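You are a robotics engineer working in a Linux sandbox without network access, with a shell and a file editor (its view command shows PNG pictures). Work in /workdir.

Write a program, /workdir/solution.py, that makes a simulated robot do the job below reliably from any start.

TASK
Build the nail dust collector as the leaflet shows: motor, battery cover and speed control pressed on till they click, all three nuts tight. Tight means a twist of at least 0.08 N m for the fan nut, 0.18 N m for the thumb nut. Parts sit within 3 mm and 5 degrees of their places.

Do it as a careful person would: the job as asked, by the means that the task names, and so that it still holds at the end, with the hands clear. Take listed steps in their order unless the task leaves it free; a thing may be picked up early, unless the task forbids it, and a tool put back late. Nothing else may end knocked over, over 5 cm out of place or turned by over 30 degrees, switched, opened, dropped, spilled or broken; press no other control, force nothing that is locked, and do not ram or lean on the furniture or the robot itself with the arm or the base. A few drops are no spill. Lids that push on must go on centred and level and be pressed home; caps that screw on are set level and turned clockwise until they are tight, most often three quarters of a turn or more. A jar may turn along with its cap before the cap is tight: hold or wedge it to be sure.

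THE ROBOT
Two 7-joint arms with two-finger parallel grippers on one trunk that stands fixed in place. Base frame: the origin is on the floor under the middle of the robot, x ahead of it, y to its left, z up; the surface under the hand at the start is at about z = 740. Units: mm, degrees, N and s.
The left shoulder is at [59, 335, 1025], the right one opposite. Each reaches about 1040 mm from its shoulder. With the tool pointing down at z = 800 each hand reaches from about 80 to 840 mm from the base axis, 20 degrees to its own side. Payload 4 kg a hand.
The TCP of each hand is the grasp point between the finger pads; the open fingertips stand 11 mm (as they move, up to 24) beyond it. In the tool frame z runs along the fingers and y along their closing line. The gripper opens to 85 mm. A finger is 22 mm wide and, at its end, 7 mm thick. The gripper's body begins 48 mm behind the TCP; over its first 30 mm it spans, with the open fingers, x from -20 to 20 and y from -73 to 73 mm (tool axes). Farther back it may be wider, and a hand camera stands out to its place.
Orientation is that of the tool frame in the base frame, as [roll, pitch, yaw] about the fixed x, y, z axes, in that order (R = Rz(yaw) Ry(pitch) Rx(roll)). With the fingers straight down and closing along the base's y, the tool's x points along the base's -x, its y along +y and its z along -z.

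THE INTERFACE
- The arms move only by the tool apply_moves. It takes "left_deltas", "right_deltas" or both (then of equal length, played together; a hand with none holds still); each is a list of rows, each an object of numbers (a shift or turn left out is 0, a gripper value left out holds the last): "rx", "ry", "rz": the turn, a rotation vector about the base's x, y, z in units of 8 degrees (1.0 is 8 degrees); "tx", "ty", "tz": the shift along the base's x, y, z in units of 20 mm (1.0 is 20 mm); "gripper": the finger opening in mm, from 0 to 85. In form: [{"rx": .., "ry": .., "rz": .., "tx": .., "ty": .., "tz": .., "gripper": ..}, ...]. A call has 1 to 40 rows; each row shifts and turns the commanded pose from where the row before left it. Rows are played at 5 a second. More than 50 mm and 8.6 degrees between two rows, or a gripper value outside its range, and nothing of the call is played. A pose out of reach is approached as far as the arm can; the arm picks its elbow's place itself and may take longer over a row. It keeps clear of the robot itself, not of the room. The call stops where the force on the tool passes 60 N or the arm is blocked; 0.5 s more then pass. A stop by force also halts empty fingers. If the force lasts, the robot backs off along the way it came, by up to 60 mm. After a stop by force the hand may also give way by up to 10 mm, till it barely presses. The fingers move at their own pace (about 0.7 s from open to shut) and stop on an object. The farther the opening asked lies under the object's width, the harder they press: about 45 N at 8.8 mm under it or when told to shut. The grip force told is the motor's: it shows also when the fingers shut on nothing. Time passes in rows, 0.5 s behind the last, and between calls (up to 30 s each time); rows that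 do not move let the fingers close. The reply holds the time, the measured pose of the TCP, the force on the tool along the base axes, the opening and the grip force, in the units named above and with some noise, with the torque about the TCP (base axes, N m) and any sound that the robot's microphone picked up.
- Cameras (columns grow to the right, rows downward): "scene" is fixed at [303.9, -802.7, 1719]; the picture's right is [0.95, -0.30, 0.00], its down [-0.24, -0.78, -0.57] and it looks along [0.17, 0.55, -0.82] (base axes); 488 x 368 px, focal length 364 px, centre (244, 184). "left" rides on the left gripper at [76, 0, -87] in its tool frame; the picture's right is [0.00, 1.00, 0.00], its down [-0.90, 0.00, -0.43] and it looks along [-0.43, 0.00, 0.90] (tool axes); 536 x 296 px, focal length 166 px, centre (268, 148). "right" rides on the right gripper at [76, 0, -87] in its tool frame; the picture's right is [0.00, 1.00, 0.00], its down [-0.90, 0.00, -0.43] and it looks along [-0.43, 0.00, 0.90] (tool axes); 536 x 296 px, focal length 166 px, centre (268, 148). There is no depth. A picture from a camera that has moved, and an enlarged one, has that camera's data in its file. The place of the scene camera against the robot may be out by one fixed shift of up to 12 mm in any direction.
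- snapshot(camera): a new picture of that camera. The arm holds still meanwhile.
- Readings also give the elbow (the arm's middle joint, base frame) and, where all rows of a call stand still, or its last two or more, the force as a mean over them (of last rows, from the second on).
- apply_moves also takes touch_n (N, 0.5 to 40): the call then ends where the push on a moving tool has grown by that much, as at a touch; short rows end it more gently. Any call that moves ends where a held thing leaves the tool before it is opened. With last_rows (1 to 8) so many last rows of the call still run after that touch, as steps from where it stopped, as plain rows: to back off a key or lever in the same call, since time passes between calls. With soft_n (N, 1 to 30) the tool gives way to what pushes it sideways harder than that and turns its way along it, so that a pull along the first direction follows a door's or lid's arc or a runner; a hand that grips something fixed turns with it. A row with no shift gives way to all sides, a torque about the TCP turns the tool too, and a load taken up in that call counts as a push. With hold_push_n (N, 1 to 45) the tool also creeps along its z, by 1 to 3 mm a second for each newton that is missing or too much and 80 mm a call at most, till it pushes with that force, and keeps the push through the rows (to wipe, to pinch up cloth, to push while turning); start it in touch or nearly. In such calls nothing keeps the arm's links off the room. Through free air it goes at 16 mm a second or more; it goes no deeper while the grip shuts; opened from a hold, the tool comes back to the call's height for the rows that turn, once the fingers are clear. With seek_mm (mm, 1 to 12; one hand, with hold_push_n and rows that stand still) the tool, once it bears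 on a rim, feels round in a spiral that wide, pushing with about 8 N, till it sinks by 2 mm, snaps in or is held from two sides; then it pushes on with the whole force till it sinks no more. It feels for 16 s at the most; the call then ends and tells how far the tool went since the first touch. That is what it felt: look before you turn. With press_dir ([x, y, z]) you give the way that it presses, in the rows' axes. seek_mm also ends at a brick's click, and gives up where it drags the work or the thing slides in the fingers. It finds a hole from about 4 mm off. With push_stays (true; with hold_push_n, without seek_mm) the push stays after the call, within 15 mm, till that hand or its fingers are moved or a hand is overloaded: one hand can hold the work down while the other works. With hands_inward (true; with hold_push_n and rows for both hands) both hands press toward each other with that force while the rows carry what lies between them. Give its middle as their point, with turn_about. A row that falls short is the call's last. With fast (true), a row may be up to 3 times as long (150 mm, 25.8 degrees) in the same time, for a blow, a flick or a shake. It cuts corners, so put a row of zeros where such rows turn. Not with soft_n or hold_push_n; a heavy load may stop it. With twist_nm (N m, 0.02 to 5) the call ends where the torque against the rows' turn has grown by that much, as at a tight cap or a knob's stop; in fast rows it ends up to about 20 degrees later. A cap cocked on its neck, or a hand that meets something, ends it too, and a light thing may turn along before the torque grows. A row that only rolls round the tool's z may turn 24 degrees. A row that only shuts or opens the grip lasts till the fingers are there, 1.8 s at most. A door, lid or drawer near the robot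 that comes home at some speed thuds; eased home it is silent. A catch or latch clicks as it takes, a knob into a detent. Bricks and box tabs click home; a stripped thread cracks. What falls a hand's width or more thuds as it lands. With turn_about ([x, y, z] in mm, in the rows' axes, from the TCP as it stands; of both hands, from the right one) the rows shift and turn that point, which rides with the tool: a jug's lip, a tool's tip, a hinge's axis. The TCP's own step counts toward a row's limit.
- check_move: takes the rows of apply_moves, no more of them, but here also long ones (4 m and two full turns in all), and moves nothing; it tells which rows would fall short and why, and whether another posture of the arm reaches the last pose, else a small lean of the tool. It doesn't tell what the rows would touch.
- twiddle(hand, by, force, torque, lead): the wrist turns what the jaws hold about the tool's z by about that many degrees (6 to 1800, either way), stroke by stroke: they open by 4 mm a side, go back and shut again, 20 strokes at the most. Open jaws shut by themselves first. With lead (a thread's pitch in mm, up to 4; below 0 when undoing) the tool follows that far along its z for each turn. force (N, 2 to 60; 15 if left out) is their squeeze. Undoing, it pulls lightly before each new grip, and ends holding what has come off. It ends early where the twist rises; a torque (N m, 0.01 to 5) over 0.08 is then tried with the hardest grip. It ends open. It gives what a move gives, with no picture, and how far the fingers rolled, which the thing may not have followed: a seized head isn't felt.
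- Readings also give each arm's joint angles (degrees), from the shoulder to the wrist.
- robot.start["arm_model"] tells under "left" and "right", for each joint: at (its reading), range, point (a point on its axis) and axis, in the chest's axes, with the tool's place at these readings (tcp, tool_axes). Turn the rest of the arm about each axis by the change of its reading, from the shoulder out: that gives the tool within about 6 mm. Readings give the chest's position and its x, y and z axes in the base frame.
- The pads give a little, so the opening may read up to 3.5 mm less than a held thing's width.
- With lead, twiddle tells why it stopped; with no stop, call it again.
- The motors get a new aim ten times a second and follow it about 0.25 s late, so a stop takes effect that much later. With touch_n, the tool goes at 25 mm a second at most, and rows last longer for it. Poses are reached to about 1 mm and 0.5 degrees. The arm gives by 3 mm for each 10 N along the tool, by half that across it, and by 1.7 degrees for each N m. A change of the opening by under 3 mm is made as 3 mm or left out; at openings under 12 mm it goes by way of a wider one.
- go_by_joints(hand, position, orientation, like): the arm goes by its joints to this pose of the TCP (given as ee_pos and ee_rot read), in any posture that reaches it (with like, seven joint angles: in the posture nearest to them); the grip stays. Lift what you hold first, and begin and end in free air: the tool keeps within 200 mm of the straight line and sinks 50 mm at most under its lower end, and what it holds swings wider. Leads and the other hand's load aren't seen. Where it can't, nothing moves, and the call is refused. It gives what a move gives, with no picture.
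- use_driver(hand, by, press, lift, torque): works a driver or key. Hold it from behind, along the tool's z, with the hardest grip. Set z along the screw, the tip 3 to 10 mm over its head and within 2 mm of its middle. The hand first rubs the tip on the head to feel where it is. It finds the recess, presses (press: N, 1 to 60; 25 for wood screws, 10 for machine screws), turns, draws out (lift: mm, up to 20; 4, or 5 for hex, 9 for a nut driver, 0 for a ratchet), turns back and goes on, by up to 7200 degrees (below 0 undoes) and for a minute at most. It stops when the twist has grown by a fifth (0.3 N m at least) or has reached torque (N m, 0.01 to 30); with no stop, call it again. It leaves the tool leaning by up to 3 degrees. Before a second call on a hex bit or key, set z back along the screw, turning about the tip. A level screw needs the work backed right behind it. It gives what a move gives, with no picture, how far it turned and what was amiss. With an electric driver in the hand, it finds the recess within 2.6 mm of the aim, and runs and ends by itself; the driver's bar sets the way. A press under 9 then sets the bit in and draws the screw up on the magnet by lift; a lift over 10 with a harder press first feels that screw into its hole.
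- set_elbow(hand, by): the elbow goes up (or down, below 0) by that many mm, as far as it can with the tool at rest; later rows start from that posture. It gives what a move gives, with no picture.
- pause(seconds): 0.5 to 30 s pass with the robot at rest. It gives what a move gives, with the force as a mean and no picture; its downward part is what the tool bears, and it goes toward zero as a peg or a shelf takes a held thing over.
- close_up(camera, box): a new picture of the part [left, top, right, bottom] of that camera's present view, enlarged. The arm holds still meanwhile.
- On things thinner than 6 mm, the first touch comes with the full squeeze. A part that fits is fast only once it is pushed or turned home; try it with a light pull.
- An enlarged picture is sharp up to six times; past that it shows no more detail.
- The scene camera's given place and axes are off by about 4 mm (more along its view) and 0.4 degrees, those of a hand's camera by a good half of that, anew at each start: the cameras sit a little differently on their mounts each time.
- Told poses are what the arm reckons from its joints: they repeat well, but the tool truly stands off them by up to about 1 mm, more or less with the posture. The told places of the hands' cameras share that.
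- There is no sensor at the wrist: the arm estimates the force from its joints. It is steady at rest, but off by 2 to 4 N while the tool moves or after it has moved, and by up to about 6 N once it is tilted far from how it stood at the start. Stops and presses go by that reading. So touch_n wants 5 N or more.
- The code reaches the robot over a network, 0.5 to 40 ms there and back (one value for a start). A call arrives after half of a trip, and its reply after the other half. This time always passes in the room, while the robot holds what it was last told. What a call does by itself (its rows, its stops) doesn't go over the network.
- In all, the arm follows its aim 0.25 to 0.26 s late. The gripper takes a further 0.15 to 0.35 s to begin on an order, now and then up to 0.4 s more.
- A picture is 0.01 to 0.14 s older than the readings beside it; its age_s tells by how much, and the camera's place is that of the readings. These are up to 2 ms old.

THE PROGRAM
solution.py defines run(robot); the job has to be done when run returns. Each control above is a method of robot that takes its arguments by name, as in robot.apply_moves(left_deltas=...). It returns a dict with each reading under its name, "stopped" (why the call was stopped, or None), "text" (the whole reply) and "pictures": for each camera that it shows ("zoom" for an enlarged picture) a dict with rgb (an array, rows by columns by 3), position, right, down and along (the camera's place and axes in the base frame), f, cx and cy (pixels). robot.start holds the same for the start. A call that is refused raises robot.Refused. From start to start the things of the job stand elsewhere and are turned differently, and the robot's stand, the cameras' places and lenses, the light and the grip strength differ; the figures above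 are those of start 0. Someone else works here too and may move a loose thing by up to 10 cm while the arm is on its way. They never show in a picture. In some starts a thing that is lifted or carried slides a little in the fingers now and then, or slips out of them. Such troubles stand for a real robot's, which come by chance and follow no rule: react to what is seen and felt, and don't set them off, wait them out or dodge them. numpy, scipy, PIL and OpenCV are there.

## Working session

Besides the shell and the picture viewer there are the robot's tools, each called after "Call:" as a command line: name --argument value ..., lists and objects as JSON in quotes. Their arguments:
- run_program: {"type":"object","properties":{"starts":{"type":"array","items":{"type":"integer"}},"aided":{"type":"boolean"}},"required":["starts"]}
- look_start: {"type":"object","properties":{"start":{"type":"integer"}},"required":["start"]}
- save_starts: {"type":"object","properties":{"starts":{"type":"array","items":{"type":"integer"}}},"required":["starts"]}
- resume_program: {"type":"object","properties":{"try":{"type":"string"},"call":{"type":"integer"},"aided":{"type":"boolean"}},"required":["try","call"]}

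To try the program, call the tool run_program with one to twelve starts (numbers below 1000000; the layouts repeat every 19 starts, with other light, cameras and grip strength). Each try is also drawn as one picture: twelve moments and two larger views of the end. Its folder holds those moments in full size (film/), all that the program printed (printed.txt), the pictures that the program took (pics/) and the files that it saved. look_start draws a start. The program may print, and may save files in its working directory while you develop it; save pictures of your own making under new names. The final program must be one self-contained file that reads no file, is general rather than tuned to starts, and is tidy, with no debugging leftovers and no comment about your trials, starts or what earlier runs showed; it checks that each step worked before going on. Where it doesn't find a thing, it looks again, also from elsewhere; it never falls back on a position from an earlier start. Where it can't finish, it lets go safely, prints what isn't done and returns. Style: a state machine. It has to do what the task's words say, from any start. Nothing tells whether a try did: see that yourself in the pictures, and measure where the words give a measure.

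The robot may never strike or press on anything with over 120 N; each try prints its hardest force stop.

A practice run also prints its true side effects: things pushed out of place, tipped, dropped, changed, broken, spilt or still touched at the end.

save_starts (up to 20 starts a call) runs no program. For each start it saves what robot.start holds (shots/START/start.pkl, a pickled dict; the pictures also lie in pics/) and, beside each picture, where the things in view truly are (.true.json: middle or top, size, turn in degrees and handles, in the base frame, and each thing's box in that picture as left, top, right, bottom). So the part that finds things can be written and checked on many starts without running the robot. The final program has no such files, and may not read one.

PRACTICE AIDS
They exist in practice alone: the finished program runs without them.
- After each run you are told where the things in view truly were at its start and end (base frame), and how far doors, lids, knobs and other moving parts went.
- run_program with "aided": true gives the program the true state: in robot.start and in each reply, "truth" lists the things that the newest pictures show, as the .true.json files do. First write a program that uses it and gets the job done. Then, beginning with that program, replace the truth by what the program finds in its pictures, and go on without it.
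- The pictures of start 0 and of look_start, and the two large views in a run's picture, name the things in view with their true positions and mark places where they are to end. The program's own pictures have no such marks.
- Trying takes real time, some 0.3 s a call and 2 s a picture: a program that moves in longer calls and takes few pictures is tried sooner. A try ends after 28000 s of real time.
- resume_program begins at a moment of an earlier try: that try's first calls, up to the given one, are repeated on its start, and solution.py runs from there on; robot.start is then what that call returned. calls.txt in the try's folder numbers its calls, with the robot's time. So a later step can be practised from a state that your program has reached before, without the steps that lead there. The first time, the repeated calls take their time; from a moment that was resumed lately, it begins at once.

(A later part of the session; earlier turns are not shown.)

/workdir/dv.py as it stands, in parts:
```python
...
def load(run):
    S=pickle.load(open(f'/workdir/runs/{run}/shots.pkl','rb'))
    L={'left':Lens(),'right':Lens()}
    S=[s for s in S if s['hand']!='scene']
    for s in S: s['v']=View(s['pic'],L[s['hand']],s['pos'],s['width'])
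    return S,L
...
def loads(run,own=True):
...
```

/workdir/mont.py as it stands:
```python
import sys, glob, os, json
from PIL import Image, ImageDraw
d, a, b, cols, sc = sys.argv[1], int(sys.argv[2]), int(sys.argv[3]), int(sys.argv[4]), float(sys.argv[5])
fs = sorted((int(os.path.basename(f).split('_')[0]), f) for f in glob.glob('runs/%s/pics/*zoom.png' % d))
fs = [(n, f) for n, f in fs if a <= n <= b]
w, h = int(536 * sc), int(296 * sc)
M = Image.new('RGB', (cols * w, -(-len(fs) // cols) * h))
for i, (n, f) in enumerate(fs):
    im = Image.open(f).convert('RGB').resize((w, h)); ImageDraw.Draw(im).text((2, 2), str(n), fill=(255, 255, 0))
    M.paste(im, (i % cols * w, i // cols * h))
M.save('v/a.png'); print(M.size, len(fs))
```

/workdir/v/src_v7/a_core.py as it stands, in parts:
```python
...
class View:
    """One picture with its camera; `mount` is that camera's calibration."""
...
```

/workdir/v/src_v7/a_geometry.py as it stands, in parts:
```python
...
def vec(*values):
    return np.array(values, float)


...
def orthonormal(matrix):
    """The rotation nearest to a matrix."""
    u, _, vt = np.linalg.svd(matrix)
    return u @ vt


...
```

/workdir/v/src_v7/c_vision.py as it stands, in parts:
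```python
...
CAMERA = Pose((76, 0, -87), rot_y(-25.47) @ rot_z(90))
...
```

View /workdir/v/a.png

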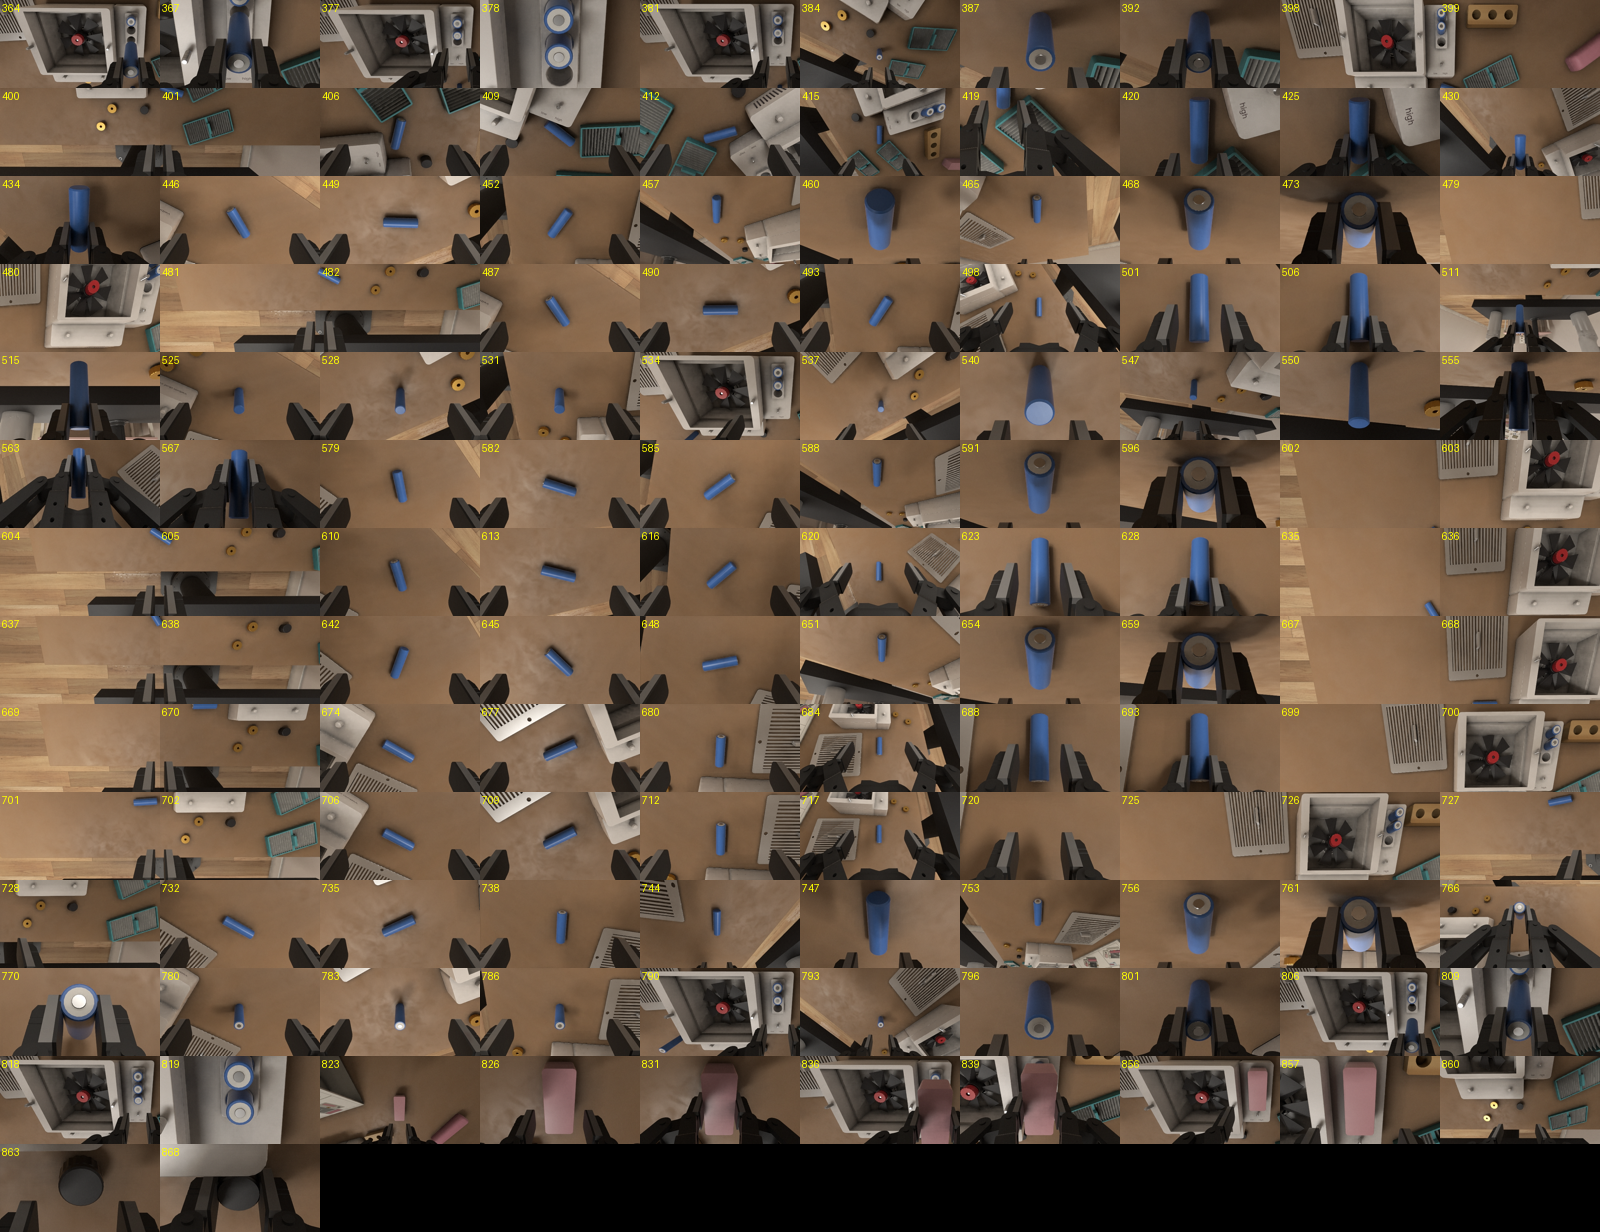

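```bash
cd /workdir && cat > t_slips.py <<'EOF'
import glob, re, collections
S = collections.defaultdict(lambda: [0, 0])
for f in sorted(glob.glob('runs/*/log.txt')):
    run = int(f.split('/')[1][:3])
    if run < 26: continue
    key, held, injected = None, False, False
    for l in open(f):
        if ' MOVE ' in l:
            m = re.search(r'MOVE \w+ (.*?) (final|to) ', l); ln = re.search(r'lean (-?\d+) > (-?\d+)', l)
            t = re.search(r'tilt (\d+) > (\d+)', l)
            key = (m.group(1), m.group(2), 'lean' if ln and max(abs(int(ln.group(1))), abs(int(ln.group(2)))) > 20 else '')
            held = injected = False
        elif 'FIT inhand' in l and key and not held: held = True; S[key][0] += 1
        elif 'DROP' in l: injected = True
        elif 'TROUBLE Slipped' in l and held and not injected: S[key][1] += 1; held = False
for k, v in sorted(S.items()): print(k, v, '%.2f' % (v[1] / v[0]))
EOF
python3 t_slips.py
```

```text
('battery', 'final', '') [128, 5] 0.04
('battery', 'to', '') [13, 0] 0.00
('battery', 'to', 'lean') [9, 1] 0.11
('battery cover', 'final', '') [58, 0] 0.00
('battery cover', 'to', '') [6, 0] 0.00
('battery cover', 'to', 'lean') [7, 2] 0.29
('fan motor', 'final', '') [54, 3] 0.06
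('fan motor', 'to', '') [21, 1] 0.05
('fan motor', 'to', 'lean') [54, 1] 0.02
('fan nut', 'final', '') [59, 1] 0.02
('fan nut', 'to', '') [4, 0] 0.00
('fan nut', 'to', 'lean') [5, 0] 0.00
('fan wheel', 'final', '') [54, 0] 0.00
('fan wheel', 'to', '') [3, 0] 0.00
('filter', 'final', '') [80, 6] 0.07
('filter', 'to', 'lean') [3, 0] 0.00
('grille', 'final', '') [34, 2] 0.06
('grille', 'to', '') [6, 0] 0.00
('speed control', 'final', '') [37, 1] 0.03
('speed control', 'to', '') [16, 0] 0.00
('speed control', 'to', 'lean') [1, 0] 0.00
('thumb nut', 'final', '') [77, 11] 0.14
('thumb nut', 'to', '') [2, 0] 0.00
('thumb nut', 'to', 'lean') [1, 0] 0.00
('wrist pad', 'final', '') [30, 3] 0.10
('wrist pad', 'to', '') [4, 0] 0.00
('wrist pad', 'to', 'lean') [2, 1] 0.50
```

```bash
cd /workdir && python3 mont.py 049_start71 60 420 12 0.25; cat src/c3_examine.py
```

```text
(1608, 962) 155


# ----------------------------------------------------------------------------
# Telling how a part lies that may have fallen anyhow
# ----------------------------------------------------------------------------

WAYS = ring(1, 24)


class Silhouette:
    """How far the patch of colour next to a point reaches each way on a chart, and whether it is seen to end there."""

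    def __init__(self, chart, point):
        self.chart, solid = chart, (chart.signs > 0).astype(np.uint8)
        _, labels, boxes, _ = cv2.connectedComponentsWithStats(solid)
        solid[boxes[labels, 4] * chart.cell ** 2 < 25] = 0
        _, labels = cv2.connectedComponents(grown(solid, 4 / chart.cell))
        cells = np.argwhere(solid)
        spots, labels = CHART_CORNER + cells[:, ::-1] * chart.cell, labels[tuple(cells.T)]
        nearness = np.exp(-np.sum((spots - chart.flat(point)) ** 2, 1) / (chart.kind.shape.radius + 15) ** 2)
        self.found = nearness.sum() * chart.cell ** 2 > 20
        if self.found:
            spots = spots[labels == np.argmax(np.bincount(labels, nearness))]
            self.tips = spots[np.argmax(spots @ WAYS.T, 0)] + WAYS * chart.cell / 2
            beyond = (self.tips + WAYS * 4 - CHART_CORNER) / chart.cell
            self.ends = sample(chart.signs, beyond) != 0

    def shortfall(self, corners):
        """By how much the outline of each set of corners falls short of the patch each way."""
        return np.sum(self.tips * WAYS, 1) - (self.chart.flat(corners) @ WAYS.T).max(-2)

    def levers(self, point):
        """How the outline of something at that point reaches farther with its shifts."""
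        eye = self.chart.eye
        slope = np.sum((self.tips - eye[:2]) * WAYS, 1) / (eye[2] - TABLE)
        return np.column_stack([WAYS, slope]) * (eye[2] - TABLE) / (eye[2] - point[2])


def placed_by(silhouettes, shape, turns, point):
    """For each of the shape's turns, the place of its middle that suits the silhouettes best, and the misfit."""
    corners = shape.cloud[ConvexHull(shape.cloud, qhull_options="A0.999").vertices] - shape.middle
    corners, middles = corners @ turns.transpose(0, 2, 1), np.tile(point, (len(turns), 1))
    levers = np.vstack([s.levers(point) for s in silhouettes])
    ends, slack = np.concatenate([s.ends for s in silhouettes]), 1 + shape.radius / 40
    for _ in range(6):
        short = np.hstack([s.shortfall(corners + middles[:, None]) for s in silhouettes])
        trust = np.where(ends | (short > 0), 1.0, 0.15)
        weighted = (trust / np.hypot(short, slack))[..., None] * levers
        middles += np.linalg.solve(levers.T @ weighted + 0.01 * np.eye(3),
                                   weighted.transpose(0, 2, 1) @ short[..., None])[..., 0]
        middles[:, 2] = np.clip(middles[:, 2], TABLE - corners[..., 2].min(1) - 2, TABLE + 130)
    return middles, np.mean(trust * np.log1p((short / slack) ** 2), 1)


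def all_turns(kind):
    """Attitudes about 15 degrees apart, short of those that look alike."""
    return np.array([rot_z(azimuth) @ rot_y(tilt) @ rot_z(spin) for tilt in range(0, 181, 15)
                     for azimuth in np.linspace(0, 360, max(1, round(24 * math.sin(math.radians(tilt)))), False)
                     for spin in np.arange(0, kind.turn or 1, 13)])


def turn_between(kind, R, other):
    """The angle between two attitudes of a thing of that kind."""
    spin = wrap(heading((other.T @ R)[:, 0]), kind.turn or 1e-6)
    return math.hypot(Pose(R=other.T @ R).tilt, spin)


def outlined_poses(views, kind, others, point):
    """The poses near that point in which a thing of this kind would show the silhouettes that are seen."""
    silhouettes = [s for s in (Silhouette(Chart(view, kind, others, 1.5), point) for view in views) if s.found]
    if len(silhouettes) < 2:
        return []
    turns, chosen, poses = all_turns(kind), [], []
    middles, misfits = placed_by(silhouettes, kind.shape, turns, point)
    for index in np.argsort(misfits):
        R, middle = turns[index], middles[index]
        if len(chosen) < 10 and all(turn_between(kind, R, other) > 24 for other in chosen):
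            chosen.append(R)
            for step in (6, 4, 2, 1):
                near = R @ from_rotvec(vec(*itertools.product((-step, 0, step), repeat=3)))
                places, misfit = placed_by(silhouettes, kind.shape, near, middle)
                R, middle = near[np.argmin(misfit)], places[np.argmin(misfit)]
            poses.append((misfit.min(), Pose(middle - R @ kind.shape.middle, R)))
    return [pose for misfit, pose in poses if misfit < 2 * min(m for m, _ in poses) + 0.15]


def settled(thing):
    """The thing laid square on its nearest side, and on the table if it is near that."""
    R, shape = thing.pose.R, thing.shape
    up = np.sign(R[2]) * (np.abs(R[2]) == np.abs(R[2]).max())
    if not thing.kind.turn and abs(R[2, 2]) < 0.7:
        up = unit(R[2] * (1, 1, 0))
    R = Rotation.align_vectors([UP], [R @ up])[0].as_matrix() @ R
    laid = Thing(thing.kind, Pose(thing.middle - R @ shape.middle, R))
    if laid.bottom < TABLE + 4:
        laid.pose = laid.pose.raised(TABLE - laid.bottom)
    return laid


def make_out(views, guess, others):
    """The thing that these views show about where the guess is, in whatever way it lies, or None.

    One that looks the same both ways up is taken to point the way the guess does.
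    """
    kind, best, best_merit = guess.kind, None, 0.0
    turn = math.degrees(3 / kind.shape.radius)
    for pose in [guess.pose] + outlined_poses(views, kind, others, guess.middle):
        thing = Thing(kind, pose)
        play = (2.5, 2.5, 2.5, turn, turn, turn * bool(kind.turn))
        free = fit(views, thing, others, play, Pose(thing.middle, pose.R))
        thing.pose = free.pose
        laid = settled(thing)
        leaning = turn_between(kind, laid.pose.R, thing.pose.R) > 4
        square = fit(views, laid, others, laid.play(2, turn / 2))
        laid.pose = square.pose
        for candidate, found, bonus in [(laid, square, 0.03)] + [(thing, free, 0.0)] * leaning:
            gap = min(candidate.gap(others), candidate.bottom - TABLE)
            merit = (found.support + bonus - 0.4 - 0.03 * np.clip(abs(gap) - 2, 0, 7)) * found.seen
            if merit > best_merit:
                best, best_merit = candidate, merit
    if best and kind in (FAN_NUT, BATTERY) and best.pose.R[:, 2] @ guess.pose.R[:, 2] < 0:
        best.pose = best.pose @ kind.flip
    return best


def spin_of_fan(view, pose, tool):
    """The turn about its axis that the held fan has made from that pose, as its hub rolled onto a flat."""
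    fits = (fit([view], Thing(FAN, pose @ upright(0, 0, 0, spin)), [], (0, 0, 6, 0, 0, 10), tool)
            for spin in (-17, 0, 17))
    return upright(0, 0, 0, (pose.inverse() @ max(fits, key=lambda found: found.support).pose).yaw)
```

View /workdir/v/a.png

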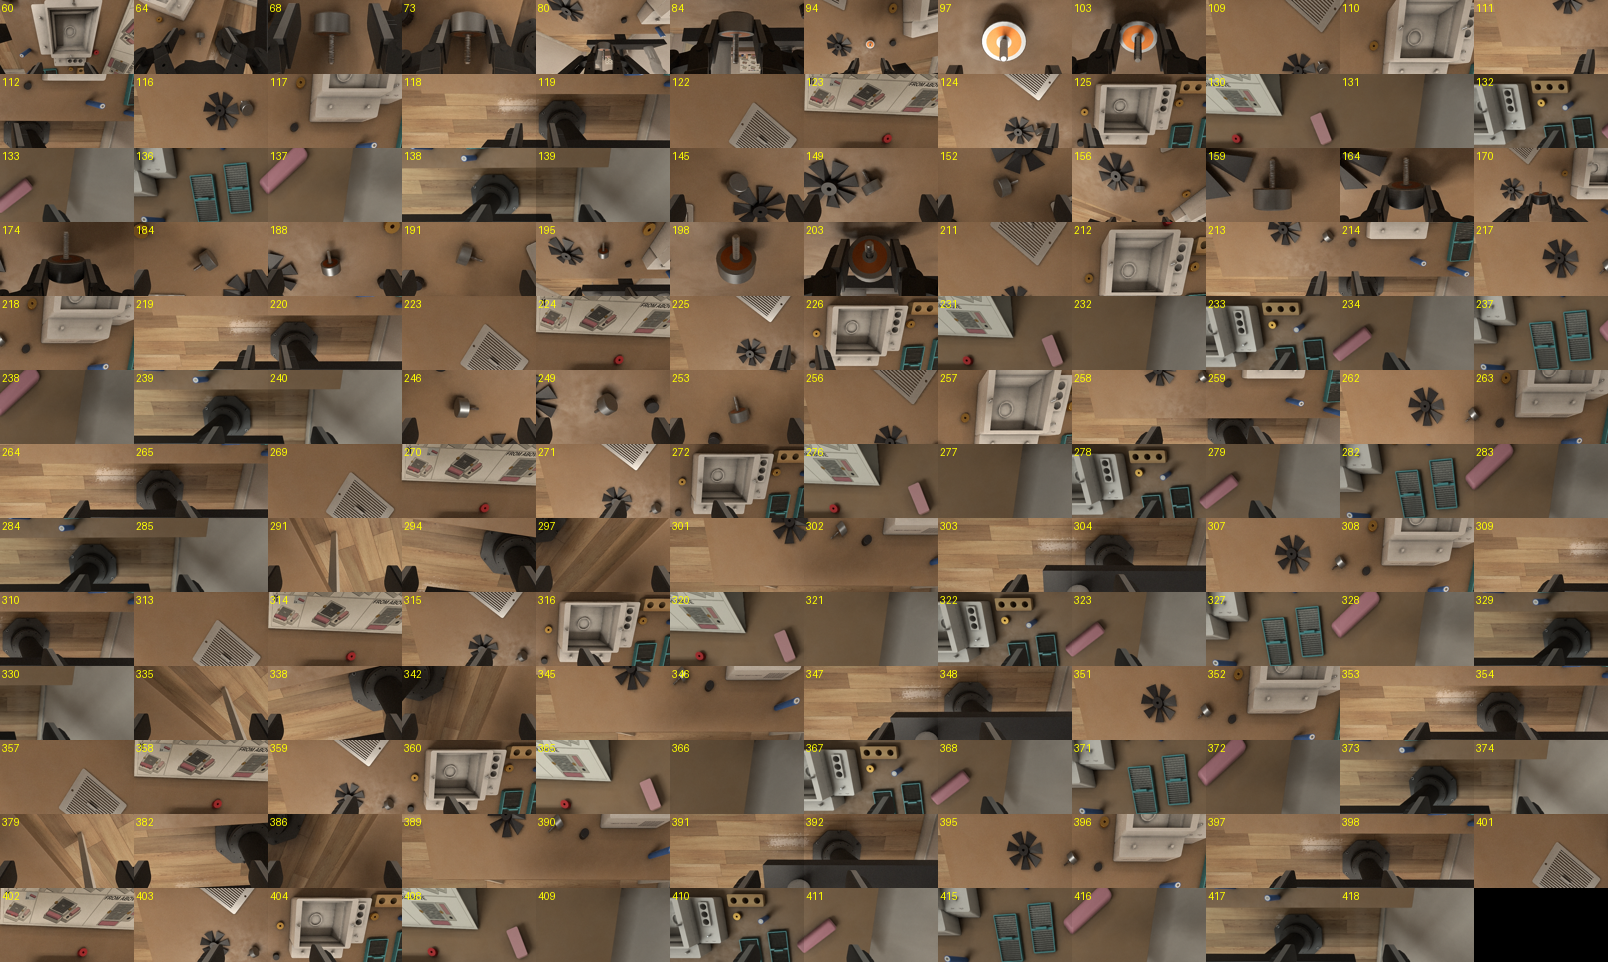

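```bash
cd /workdir && cat src/c2_detect.py
```

```text
# ----------------------------------------------------------------------------
# Finding things by their colour and outline
# ----------------------------------------------------------------------------

# Hues as log(red / green) and log(green / blue), counted from the table's.
PALETTE = {"table": (0, 0), "grey": (-0.18, -0.21), "wood": (0.01, 0.15), "gold": (0.08, 0.47),
           "red": (0.75, -0.27), "pink": (0.15, -0.27), "blue": (-0.40, -0.52), "teal": (-0.52, -0.21)}
CHART_CORNER, CHART_SIZE = vec(150, -850), vec(950, 1550)
SURE, LIKELY = 0.55, 0.3


def colours_of(view):
    """The index in the palette for each pixel."""
    hues = -np.diff(np.log(view.smooth + 6), axis=2)
    if view.lens.table_hue is None:
        spots = level(vec(*itertools.product(range(300, 850, 10), range(-550, 400, 10))), TABLE)
        seen = sample(hues, view.project(spots[view.sees(spots, [])]))
        warm = np.linalg.norm(seen - np.percentile(seen, 70, axis=0), axis=1) < 0.1
        view.lens.table_hue = np.median(seen[warm], 0)
    hues -= view.lens.table_hue
    return np.argmin([np.sum((hues - hue) ** 2, 2) for hue in PALETTE.values()], 0).astype(np.uint8)


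@dataclass
class Match:
    """A thing, the share of its outline that is in view and the share that parts its colour from others."""
    thing: Thing
    score: float = 0.0
    seen: float = 0.0


class Chart:
    """A view laid flat on the table: 1 where it shows the kind's colour, -1 elsewhere, 0 where it is hidden."""

    def __init__(self, view, kind, others, coarsest=5.0):
        self.kind, self.eye = kind, view.camera.p
        self.cell = float(np.clip(kind.shape.radius / 30, 1.3, coarsest))
        lens = vec((view.f, 0, view.centre[0]), (0, view.f, view.centre[1]), (0, 0, 1))
        cells = np.column_stack([(self.cell, 0, 0), (0, self.cell, 0), vec(*CHART_CORNER, TABLE) - self.eye])
        signs = np.float32([1 if name in kind.colours else -1 for name in PALETTE])[colours_of(view)]
        self.signs = cv2.warpPerspective(signs, lens @ view.camera.R.T @ cells,
                                         (CHART_SIZE / self.cell).astype(int), flags=cv2.WARP_INVERSE_MAP)
        alike = [other for other in others if kind.colours & (other.kind.colours | {"grey"})]
        self.signs[grown(self.shadow(view.hand, *alike), 3 / self.cell) > 0] = 0
        self.signs[(self.shadow(*others) > 0) & (self.signs < 0)] = 0

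    def flat(self, points):
        """Where on the table these points are seen."""
        rays = points - self.eye
        return self.eye[:2] + rays[..., :2] * (self.eye[2] - TABLE) / np.maximum(-rays[..., 2:], 5)

    def shadow(self, *bodies):
        """The cells that these bodies cover as seen from the camera."""
        mask = np.zeros(self.signs.shape, np.uint8)
        for body in bodies:
            for corners in body.shape.opaque_corners:
                flat = self.flat(body.pose(corners))
                outline = cv2.convexHull(np.rint((flat - CHART_CORNER) / self.cell * 8).astype(np.int32))
                cv2.fillConvexPoly(mask, outline, 1, shift=3)
        return mask

    def foreshortening(self, thing):
        return 1 - (thing.top - TABLE) / 2 / (self.eye[2] - TABLE)

    def match(self, thing, reach):
        """The thing where its outline suits the colour best, within `reach` mm."""
        mask, r = self.shadow(thing), math.ceil(reach / self.cell)
        x, y, width, height = cv2.boundingRect(mask)
        if min(width, height) < 3:
            return Match(thing)
        inner = np.pad(mask[y:y + height, x:x + width], 4)
        inner, outer = inner - grown(inner, -3), grown(inner, 3) - inner
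        weights = (inner / inner.sum() - outer / outer.sum()).astype(np.float32) / 2
        signs = cv2.warpAffine(self.signs, vec((1, 0, r + 4 - x), (0, 1, r + 4 - y)),
                               (width + 2 * r + 8, height + 2 * r + 8), flags=cv2.INTER_NEAREST)
        _, score, _, (i, j) = cv2.minMaxLoc(cv2.matchTemplate(signs, weights, cv2.TM_CCORR))
        seen = np.abs(weights * signs[j:j + height + 8, i:i + width + 8]).sum()
        shift = vec(i - r, j - r, 0) * self.cell * self.foreshortening(thing)
        return Match(Thing(thing.kind, thing.pose.shifted(shift)), score, float(seen))

    def patches(self):
        """The middles and reaches of the patches of colour that are of about the kind's size."""
        _, _, boxes, middles = cv2.connectedComponentsWithStats((cv2.blur(self.signs, (3, 3)) > 0.2).astype(np.uint8))
        across = np.ptp(self.kind.shape.cloud, axis=0)
        for box, middle in zip(boxes[1:], middles[1:]):
            size = box[2:4].max() * self.cell
            if box[4] * self.cell ** 2 > across[0] * across[1] / 8 and size < 3 * across.max() + 150:
                yield CHART_CORNER + middle * self.cell, size / 2

    def candidates(self):
        """The best match on each patch for each way in which the kind may rest."""
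        kind, step = self.kind, math.degrees(3 * self.cell / self.kind.shape.radius)
        for (middle, reach), attitude in itertools.product(self.patches(), kind.attitudes):
            period = (kind.turn if attitude[2, 2] > 0.5 else 360) or 1
            poses = [resting(kind, rot_z(yaw) @ attitude) for yaw in np.arange(-period / 2, period / 2, step)]
            spot = self.eye[:2] + (middle - self.eye[:2]) * self.foreshortening(Thing(kind, poses[0]))
            for _ in range(4):
                best, pose = max(((self.match(Thing(kind, pose.shifted(vec(*spot, 0))), reach), pose)
                                  for pose in poses), key=lambda pair: pair[0].score)
                spot, before = (best.thing.pose.p - pose.p)[:2], spot
                reach = norm(spot - before)
                if reach < 4 * self.cell or best.score < 0.25 * best.seen:
                    break
            yield best


def grown(mask, cells):
    """The mask grown by that many cells, or shrunk if they are below zero."""
    disc = cv2.getStructuringElement(cv2.MORPH_ELLIPSE, (2 * round(abs(cells)) + 1,) * 2)
    return (cv2.dilate if cells > 0 else cv2.erode)(mask, disc)


def resting(kind, R):
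    """The pose of a thing that is turned so and rests on the table, its middle over the origin."""
    cloud = kind.shape.cloud @ R.T
    return Pose((*-(cloud.min(0) + cloud.max(0))[:2] / 2, TABLE - cloud[:, 2].min()), R)


def detect(views, kind, others, least_support):
    """The best match for a thing of this kind that its edges and the other views bear out, or None."""
    charts, best, best_merit = [Chart(view, kind, others) for view in views], None, 0.03
    for view, chart in zip(views, charts):
        for match in chart.candidates():
            if match.score < 0.3 * match.seen:
                continue
            thing, cell = match.thing, chart.cell
            edges = fit([view], thing, others, thing.play(1.5 * cell + 1, math.degrees(2 * cell / kind.shape.radius)))
            thing.pose = edges.pose
            if edges.support < least_support or edges.seen < 0.35 or thing.gap(others) < -6:
                continue
            evidence = sum(m.score - 0.2 * m.seen for m in (other.match(thing, 7) for other in charts))
            merit = evidence * edges.support * edges.seen * (0.6 if kind is BATTERY and thing.pose.tilt > 45 else 1)
            if merit > best_merit:
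                best, best_merit = match, merit
    return best


def suspect(views, kind, others, area):
    """A thing of this kind at the likeliest patch of its colour, on what lies behind that patch, or None."""
    matches = [(match, view.camera.p) for view in views for match in Chart(view, kind, others).candidates()
               if match.score > 0.2 and outside(area, match.thing.pose.p[:2]) < 200]
    if not matches:
        return None
    match, eye = max(matches, key=lambda pair: pair[0].score)
    thing = match.thing
    ray = np.linspace(eye, thing.middle, 100)
    met = np.any([other.shape.distance(other.pose.inverse()(ray)) < 3 for other in others], 0)
    return Thing(kind, thing.pose.shifted(ray[np.argmax(met) - 1] - thing.middle))


def outside(area, points):
    """How far the points are outside of a convex area."""
    return (points @ area.equations[:, :2].T + area.equations[:, 2]).max(-1)


def follow(view, thing, others):
    """The thing if this view leaves it where it was, another one if it has moved, or None if it is gone."""
    here = Chart(view, thing.kind, others).match(thing, 5)
    if here.seen < 0.5 or here.score > 0.7 * here.seen:
        return thing
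    found = detect([view], thing.kind, others, SURE)
    if found and found.score > here.score + 0.1:
        moved = thing.shape.distance(thing.pose.inverse()(found.thing.cloud)).max()
        return found.thing if moved > 5 else thing
    return thing if here.score > 0.15 * here.seen else None


def shows_minus(view, battery):
    """Whether the end taken for the battery's top is its minus pole, which is as blue as its sleeve."""
    face = battery.pose(level(np.vstack([ring(3, 8), ring(5, 12)]), 64))
    facing = unit(view.camera.p - face[0]) @ battery.pose.R[:, 2] > 0.25
    blue = np.float32(colours_of(view) == list(PALETTE).index("blue"))
    return facing and view.sees(face, []).all() and sample(blue, view.project(face)).mean() > 0.6
```

```bash
cd /workdir && cat src/c_vision.py; cat dv.py
```

```text
# ----------------------------------------------------------------------------
# Pictures
# ----------------------------------------------------------------------------

CAMERA = Pose((76, 0, -87), rot_y(-25.47) @ rot_z(90))
CAMERA_F, CAMERA_SIZE = 166.3, vec(536, 296)


def sample(image, pixels):
    """Bilinear look-up at an array of pixel positions."""
    flat = pixels.reshape(-1, 2).astype(np.float32)
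    padded = np.zeros((len(flat) // 512 + 1, 512, 2), np.float32)
    padded.reshape(-1, 2)[:len(flat)] = flat
    values = cv2.remap(image, padded, None, cv2.INTER_LINEAR, borderMode=cv2.BORDER_REPLICATE)
    return values.reshape(-1, *image.shape[2:])[:len(flat)].reshape(*pixels.shape[:-1], *image.shape[2:])


@dataclass(eq=False)
class Lens:
    """What has been learned about one hand's camera."""
    mount: Pose = CAMERA
    table_hue: np.ndarray = None


class View:
    """A picture by a hand's camera, with the pose of that hand."""

    def __init__(self, picture, lens, position, opening):
        axes = orthonormal(np.column_stack([picture[key] for key in ("right", "down", "along")]))
        self.tool = Pose(position, axes @ CAMERA.R.T)
        self.hand = Body(hand_shape(round(opening)), self.tool)
        self.lens = lens
        self.rgb = np.asarray(picture["rgb"])
        self.f = float(picture["f"])
        self.centre = vec(picture["cx"], picture["cy"]) - 0.5
        self.size = vec(self.rgb.shape[1], self.rgb.shape[0])

    def smooth(self):
        return cv2.GaussianBlur(self.rgb.astype(np.float32), (0, 0), 0.9)

    @property
    def camera(self):
        return self.tool @ self.lens.mount

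    def project(self, points):
        local = self.camera.inverse()(points)
        return self.centre + self.f * local[..., :2] / np.maximum(local[..., 2:], 1.0)

    def rays(self, pixels):
        flat = (pixels - self.centre) / self.f
        return np.concatenate([flat, np.ones_like(flat[..., :1])], -1) @ self.camera.R.T

    def inside(self, pixels, margin=0.0):
        return np.all((pixels >= margin) & (pixels <= self.size - 1 - margin), -1)

    def scale(self, point):
        """Pixels to a millimetre at that point."""
        return self.f / max(self.camera.inverse()(point)[2], 20.0)

    def sees(self, points, bodies):
        """Which points are in the picture and hidden neither by the hand nor by those bodies."""
        seen, eye = self.inside(self.project(points), 3), self.camera.p
        for body in (self.hand, *bodies):
            if seen.any() and body.could_hide(points[seen], eye):
                seen[seen] = ~body.hides(points[seen], eye, 1.0)
        return seen


# ----------------------------------------------------------------------------
# Fitting a model to the edges in pictures
# ----------------------------------------------------------------------------

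class Profiles:
    """The change of colour across each visible edge point of a body, `reach` mm to both sides."""

    def __init__(self, view, body, others, reach):
        eye, edges = view.camera.p, body.shape.edges
        points, tangents = body.pose(edges[:, :3]), edges[:, 3:6] @ body.pose.R.T
        across = np.cross(tangents, unit(points - eye))
        beside = unit(across) * edges[:, 6:]
        points = points + beside
        seen = (np.linalg.norm(across, axis=1) > 0.15) & (beside @ body.pose.R[:, 2] > -0.5)
        seen &= ~body.hides(points, eye, -0.8)
        seen[seen] = view.sees(points[seen], others)
        self.seen, self.points, self.across = seen, points[seen], unit(across[seen])
        self.pixel = 1 / view.scale(body.pose.p)
        self.step = self.pixel / 2
        self.middle = math.ceil(reach / self.step) + 3
        self.offsets = np.arange(-self.middle, self.middle + 1) * self.step
        lines = self.points[:, None] + self.across[:, None] * self.offsets[:, None]
        colours = sum(sample(view.smooth, view.project(lines + tangents[seen, None] * side * self.pixel))
                      for side in (-1.5, 0, 1.5)) / 3
        change = np.linalg.norm(np.gradient(colours, axis=1), axis=2) / self.step
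        self.change = change / (colours.mean((1, 2))[:, None] + 25) * max(self.pixel, 0.25)

    def levers(self, frame):
        """How each point's offset grows with the shifts and turns of that frame."""
        points, across = frame.inverse()(self.points), self.across @ frame.R
        return np.hstack([across, np.cross(points, across) * math.pi / 180])

    def nearest(self, reach):
        """The offset of the clearest edge near each point, and how clear it is."""
        rows, change = np.arange(len(self.points)), self.change
        peaks = np.zeros_like(change)
        peaks[:, 1:-1] = change[:, 1:-1] * (change[:, 1:-1] >= np.maximum(change[:, :-2], change[:, 2:]))
        best = np.argmax(np.sqrt(peaks) * np.exp(-0.5 * (self.offsets / reach) ** 2), 1)
        best = np.clip(best, 1, len(self.offsets) - 2)
        before, peak, after = (change[rows, best + k] for k in (-1, 0, 1))
        part = 0.5 * (before - after) / np.minimum(before - 2 * peak + after, -1e-6)
        return self.offsets[best] + self.step * np.clip(part, -0.5, 0.5), clarity(peaks[rows, best])

    def scores(self, offsets, blur):
        """The summed clarity for each row of trial offsets."""
        spread = cv2.dilate(clarity(self.change), np.ones((1, 2 * int(blur / self.step) + 1), np.uint8))
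        index = np.clip(np.rint(offsets / self.step).astype(int) + self.middle, 0, 2 * self.middle)
        return spread[np.arange(len(self.points)), index].sum(1)


def clarity(change):
    return change ** 2 / (change ** 2 + 0.08 ** 2)


def twist_pose(twist):
    return Pose(twist[:3], from_rotvec(twist[3:]))


def solve(levers, offsets, weights, start, noise):
    """Robust least squares that holds the unknowns, now at `start`, to about one."""
    step = np.zeros(len(start))
    for _ in range(4):
        w = weights / (1 + ((offsets - levers @ step) / noise) ** 2)
        w = w * 10 / max(w.sum(), 10) / noise ** 2
        step = np.linalg.solve(levers.T @ (levers * w[:, None]) + np.eye(len(start)),
                               levers.T @ (w * offsets) - start)
    return start + step


@dataclass
class Fit:
    """A fitted pose, the share of the edges that is in view and the share of these that bears it out."""
    pose: Pose
    support: float = 0.0
    seen: float = 0.0


def fit(views, body, others, play, frame=None):
    """Fits a body that may be off by `play`: shifts and turns along level axes or those of that frame."""
    play, frame = vec(*play), frame or body.frame
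    free = np.flatnonzero(play)
    sweep = play * vec(1, 1, 1, *[math.radians(body.shape.radius)] * 3)

    def moved(amounts):
        twist = np.zeros(6)
        twist[free] = amounts * play[free]
        pose = frame @ twist_pose(twist) @ frame.inverse() @ body.pose
        return Body(body.shape, Pose(pose.p, orthonormal(pose.R)))

    def measure(amounts, reach):
        found = [Profiles(view, moved(amounts), others, reach) for view in views]
        found = [f for f in found if len(f.points)]
        return found, [f.levers(frame)[:, free] * play[free] for f in found]

    amounts = np.zeros(len(free))
    found, levers = measure(amounts, norm(sweep))
    in_view = sum(len(f.points) for f in found)
    if in_view < 10:
        return Fit(body.pose)
    grain = max(0.7, found[0].pixel, (np.prod(2 * sweep[free]) / min(14 ** len(free), 8000)) ** (1 / len(free)))
    trials = vec(*itertools.product(*(np.linspace(-1, 1, 2 * round(s / grain) + 1) * (s > grain / 2)
                                      for s in sweep[free])))
    scores = sum(f.scores(trials @ l.T, grain / 2) for f, l in zip(found, levers))
    amounts = trials[np.argmax(scores * (1 - 0.04 * (trials ** 2).mean(1)))]
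    for reach in (1.5 * grain, 1.0, 0.6):
        reach = max(reach, 1.2 * found[0].pixel)
        found, levers = measure(amounts, 2 * reach)
        if not found:
            return Fit(body.pose)
        offsets, clear = (np.concatenate(c) for c in zip(*(f.nearest(reach) for f in found)))
        before, levers = amounts, np.vstack(levers)
        amounts = solve(levers, offsets, clear, before, reach / 2)
    left = offsets - levers @ (amounts - before)
    return Fit(moved(amounts).pose, float(np.mean(clear * (np.abs(left) < reach))),
               min(len(left), in_view) / len(body.shape.edges))


def calibrate(views, housing, others):
    """Corrects the camera's mount from views of the housing; returns the housing's fit."""
    lens, amounts = views[0].lens, np.zeros(9)
    free, play = [0, 1, 5], vec(3, 3, 5, 0.4, 0.4, 0.4, 10, 10, 3)
    poses = [fit([view], housing, others, (15, 15, 12, 0, 0, 2.5)).pose for view in views]
    mount, start = lens.mount, poses[0].at_height(housing.pose.p[2])
    for reach, noise in ((1.2, 1.5), (1.5, 0.4), (1.0, 0.2), (0.8, 0.15), (0.6, 0.1)):
        levers, offsets, clear = [], [], []
        for view, pose in zip(views, poses):
            found = Profiles(view, Body(housing.shape, pose), others, 2 * reach)
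            common = start @ twist_pose(vec(*amounts[6:8] * play[6:8], 0, 0, 0, amounts[8] * play[8]))
            apart = found.points - common(pose.inverse()(found.points))
            offset, weight = found.nearest(reach)
            levers.append(np.hstack([-found.levers(view.camera), found.levers(common)[:, free]]) * play)
            offsets.append(offset + np.sum(apart * found.across, 1))
            clear.append(weight)
        levers, offsets, clear = np.vstack(levers), np.concatenate(offsets), np.concatenate(clear)
        before = amounts
        amounts = solve(levers, offsets, clear, before, noise)
        lens.mount = mount @ twist_pose(amounts[:6] * play[:6])
        poses = [start @ twist_pose(vec(*amounts[6:8] * play[6:8], 0, 0, 0, amounts[8] * play[8]))] * len(views)
    left = offsets - levers @ (amounts - before)
    return Fit(poses[0], float(np.mean(clear * (np.abs(left) < reach))))
import sys, pickle, glob, json, time, numpy as np, cv2
from mont import mont
for _f in ('a_geometry','b_shapes','c_vision'):
    exec(compile(open(f'/workdir/src/{_f}.py').read(),_f,'exec'))
import os
if os.path.exists('/workdir/src/c2_detect.py'): exec(compile(open('/workdir/src/c2_detect.py').read(),'c2','exec'))
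exec(compile(open('/workdir/src/c3_examine.py').read(),'c3','exec'))
np.set_printoptions(precision=2,suppress=True,linewidth=170)
exec(open('/workdir/src/dev_truth.py').read())
def load(run):
    S=pickle.load(open(f'/workdir/runs/{run}/shots.pkl','rb'))
    L={'left':Lens(),'right':Lens()}
    S=[s for s in S if s['hand']!='scene']
    for s in S: s['v']=View(s['pic'],L[s['hand']],s['pos'],s['width'])
    return S,L
def draw(v,body,others=(),scale=2,im=None,reach=.8):
    if im is None: im=cv2.resize(v.rgb,None,fx=scale,fy=scale,interpolation=cv2.INTER_CUBIC)
    f=Profiles(v,body,others,2)
    if len(f.points):
        o,c=f.nearest(reach)
        for p,oo,cc in zip((v.project(f.points)+.5)*scale-.5,o,c):
            cv2.circle(im,tuple(np.round(p*8).astype(int).tolist()),9,(0,255,0) if cc>.5 and abs(oo)<max(.6,f.pixel) else (255,0,0) if cc>.5 else (0,128,255),-1,cv2.LINE_AA,3)
    return im
def text(im,t):
    cv2.putText(im,t,(4,18),0,.6,(255,255,0),1,cv2.LINE_AA); return im
def loads(run,own=True):
    S=[]; L={'left':Lens(),'right':Lens()}
    with open(f'/workdir/runs/{run}/shots.pks','rb') as f:
        while True:
            try: s=pickle.load(f)
            except EOFError: break
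            s['pic']['rgb']=cv2.imdecode(np.frombuffer(s['pic']['rgb'],np.uint8),1)
            s['v']=View(s['pic'],L[s['hand']],s['pos'],s['width']); S.append(s)
            if own: L[s['hand']].mount=Pose(*s['mount'])
    return S,L
```

```bash
cd /workdir && mv mont.py pm.py; ls __pycache__ | grep -i mont; grep -h "mont(" *.py | head -5 | cut -c1-200; python3 - <<'EOF'
import marshal, dis, glob
f = glob.glob('/workdir/__pycache__/mont*.pyc')
if f:
    c = marshal.loads(open(f[0],'rb').read()[16:])
    for k in c.co_consts:
        if hasattr(k,'co_varnames'): print(k.co_name, k.co_varnames[:k.co_argcount], k.co_consts)
    print(c.co_consts)
EOF
sed -n '/^MOTOR/,/^FAN =/p' src/b_shapes.py; grep -n "class Kind" -A48 src/b_shapes.py
```

```text
    mont(ims,'v/a.png',int(sys.argv[1]),float(sys.argv[2]))
mont(ims,'v/a.png',int(sys.argv[1]),float(sys.argv[2]))
mont(ims[:12],'v/a.png',4,1.0); mont(ims[12:],'v/b.png',4,1.0)
mont(ims[:4],'v/a.png',2,.9)
mont([draw(v,Thing(HOUSING,f.pose),[],1) for v in V],'v/a.png',3,1)
MOTOR = Kind("fan motor", motor_shape(), {"grey", "gold"}, 0, 36, 8,
             ((36, ALONG_Y, (0, 0, 5)), (18, ALONG_Z, (12, 0, 9)), (5.6, ALONG_Y, (0, 0, 32))))
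FAN = Kind("fan wheel", fan_shape(), {"grey"}, 360 / 7, 30, 9)
283:class Kind:
284-    """A sort of thing, with its colours and the range of turns that have to be told apart.
285-
286-    The fingers close on its `width` along its y axis, `tips` above its foot.
287-    For a part that does not stand free there are `more_holds`, each a width,
288-    the axes of the closing line and the point between the fingers.
289-    """
290-    name: str
291-    shape: Shape
292-    colours: set
293-    turn: float = 180.0
294-    width: float = 0.0
295-    tips: float = 0.0
296-    more_holds: tuple = ()
297-
298-    @property
299-    def holds(self):
300-        return (self.width, ALONG_Y, (0, 0, self.tips + 6)), *self.more_holds
301-
302-    @property
303-    def round(self):
304-        return self.turn < 180
305-
306-    @property
307-    def attitudes(self):
308-        """The ways in which it is likely to rest on the table."""
309-        return (np.eye(3), rot_y(90)) if self in (MOTOR, BATTERY) else (np.eye(3),)
310-
311-    @property
312-    def shoulder(self):
313-        """The opening of the fingers and the height at which their tips can press on it."""
314-        return {MOTOR: (14, 18), FAN: (37, 7.3)}.get(self, (0, self.shape.cloud[:, 2].max()))
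315-
316-    @property
317-    def spins(self):
318-        """The turns about its axis in which it may be gripped or put in."""
319-        return range(0, 360, 15 if self.round else 180)
320-
321-    @property
322-    def flip(self):
323-        """The half turn that stands it on its head."""
324-        return Pose(2 * self.shape.middle, rot_y(180))
325-
326-    def moves_to_stand(self, R):
327-        """How many moves stand it up from that attitude, each a quarter turn about a level closing line."""
328-        lines = [axes[:, 1] for _, axes, _ in self.holds if axes is not ALONG_Z]
329-        if abs(R[2, 2]) > 0.7:
330-            return 0 if R[2, 2] > 0 else 2
331-        return 1 if self.round or any(abs(R[2] @ line) < 0.6 for line in lines) else 2ls: cannot access '__pycache__': No such file or directory
```

```bash
cd /workdir && cat > mont.py <<'EOF'
import numpy as np, cv2
from PIL import Image
def mont(ims, path, cols, scale):
    ims = [cv2.resize(np.asarray(i), None, fx=scale, fy=scale, interpolation=cv2.INTER_AREA) for i in ims]
    h, w = max(i.shape[0] for i in ims), max(i.shape[1] for i in ims)
    M = np.zeros((-(-len(ims) // cols) * h, cols * w, 3), np.uint8)
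    for k, i in enumerate(ims): M[k // cols * h:k // cols * h + i.shape[0], k % cols * w:k % cols * w + i.shape[1]] = i
    Image.fromarray(M).save(path)
EOF
cat > fv.py <<'EOF'
"""views from the pictures of a final-build run"""
from dv import *
from PIL import Image
def fview(run, n, lens, opening=85):
    j = json.load(open('/workdir/runs/%s/pics/%03d_zoom.json' % (run, n)))
    j['rgb'] = np.asarray(Image.open('/workdir/runs/%s/pics/%03d_zoom.png' % (run, n)).convert('RGB'))
    axes = orthonormal(np.column_stack([j[k] for k in ('right', 'down', 'along')]))
    R = axes @ CAMERA.R.T
    return View(j, lens, vec(*j['position']) - R @ CAMERA.p, opening)
EOF
cat > t_71.py <<'EOF'
from fv import *
run = '049_start71'
import os
print(sorted(int(f[:-10]) for f in os.listdir('runs/%s/pics' % run) if f.endswith('zoom.json'))[:26])
EOF
python3 t_71.py; grep -n "def motor_shape" -A12 src/b_shapes.py; python3 pm.py 049_start71 1 62 8 0.25
```

```text
[6, 7, 8, 9, 13, 14, 15, 16, 21, 22, 23, 24, 28, 29, 30, 31, 36, 40, 44, 52, 56, 60, 64, 68, 73, 80]
204:def motor_shape():
205-    shape = Shape().cylinder(18, 0, 18).cylinder(2.8, 18, 43)
206-    return shape.circle(18, 1).circle(17.4, 18).circle(13.9, 18).circle(2.8, 42.6)
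207-
208-
209-def fan_shape():
210-    shape = Shape().cylinder(14.8, 0, 16.8)
211-    for blade in range(7):
212-        corners = vec((22, 6.2, 7), (52.6, 14.3, 7.3), (52.9, -16.2, 0.9), (22, -8.7, 0.5))
213-        corners = corners @ rot_z(blade * 360 / 7).T
214-        shape.block((corners[:2, :2], 7.3), (corners[:2, :2], 6), (corners[2:, :2], 0), (corners[2:, :2], 1.3))
215-        for a, b in zip(corners, corners[1:]):
216-            shape.line(a, b)
(1072, 222) 22
```

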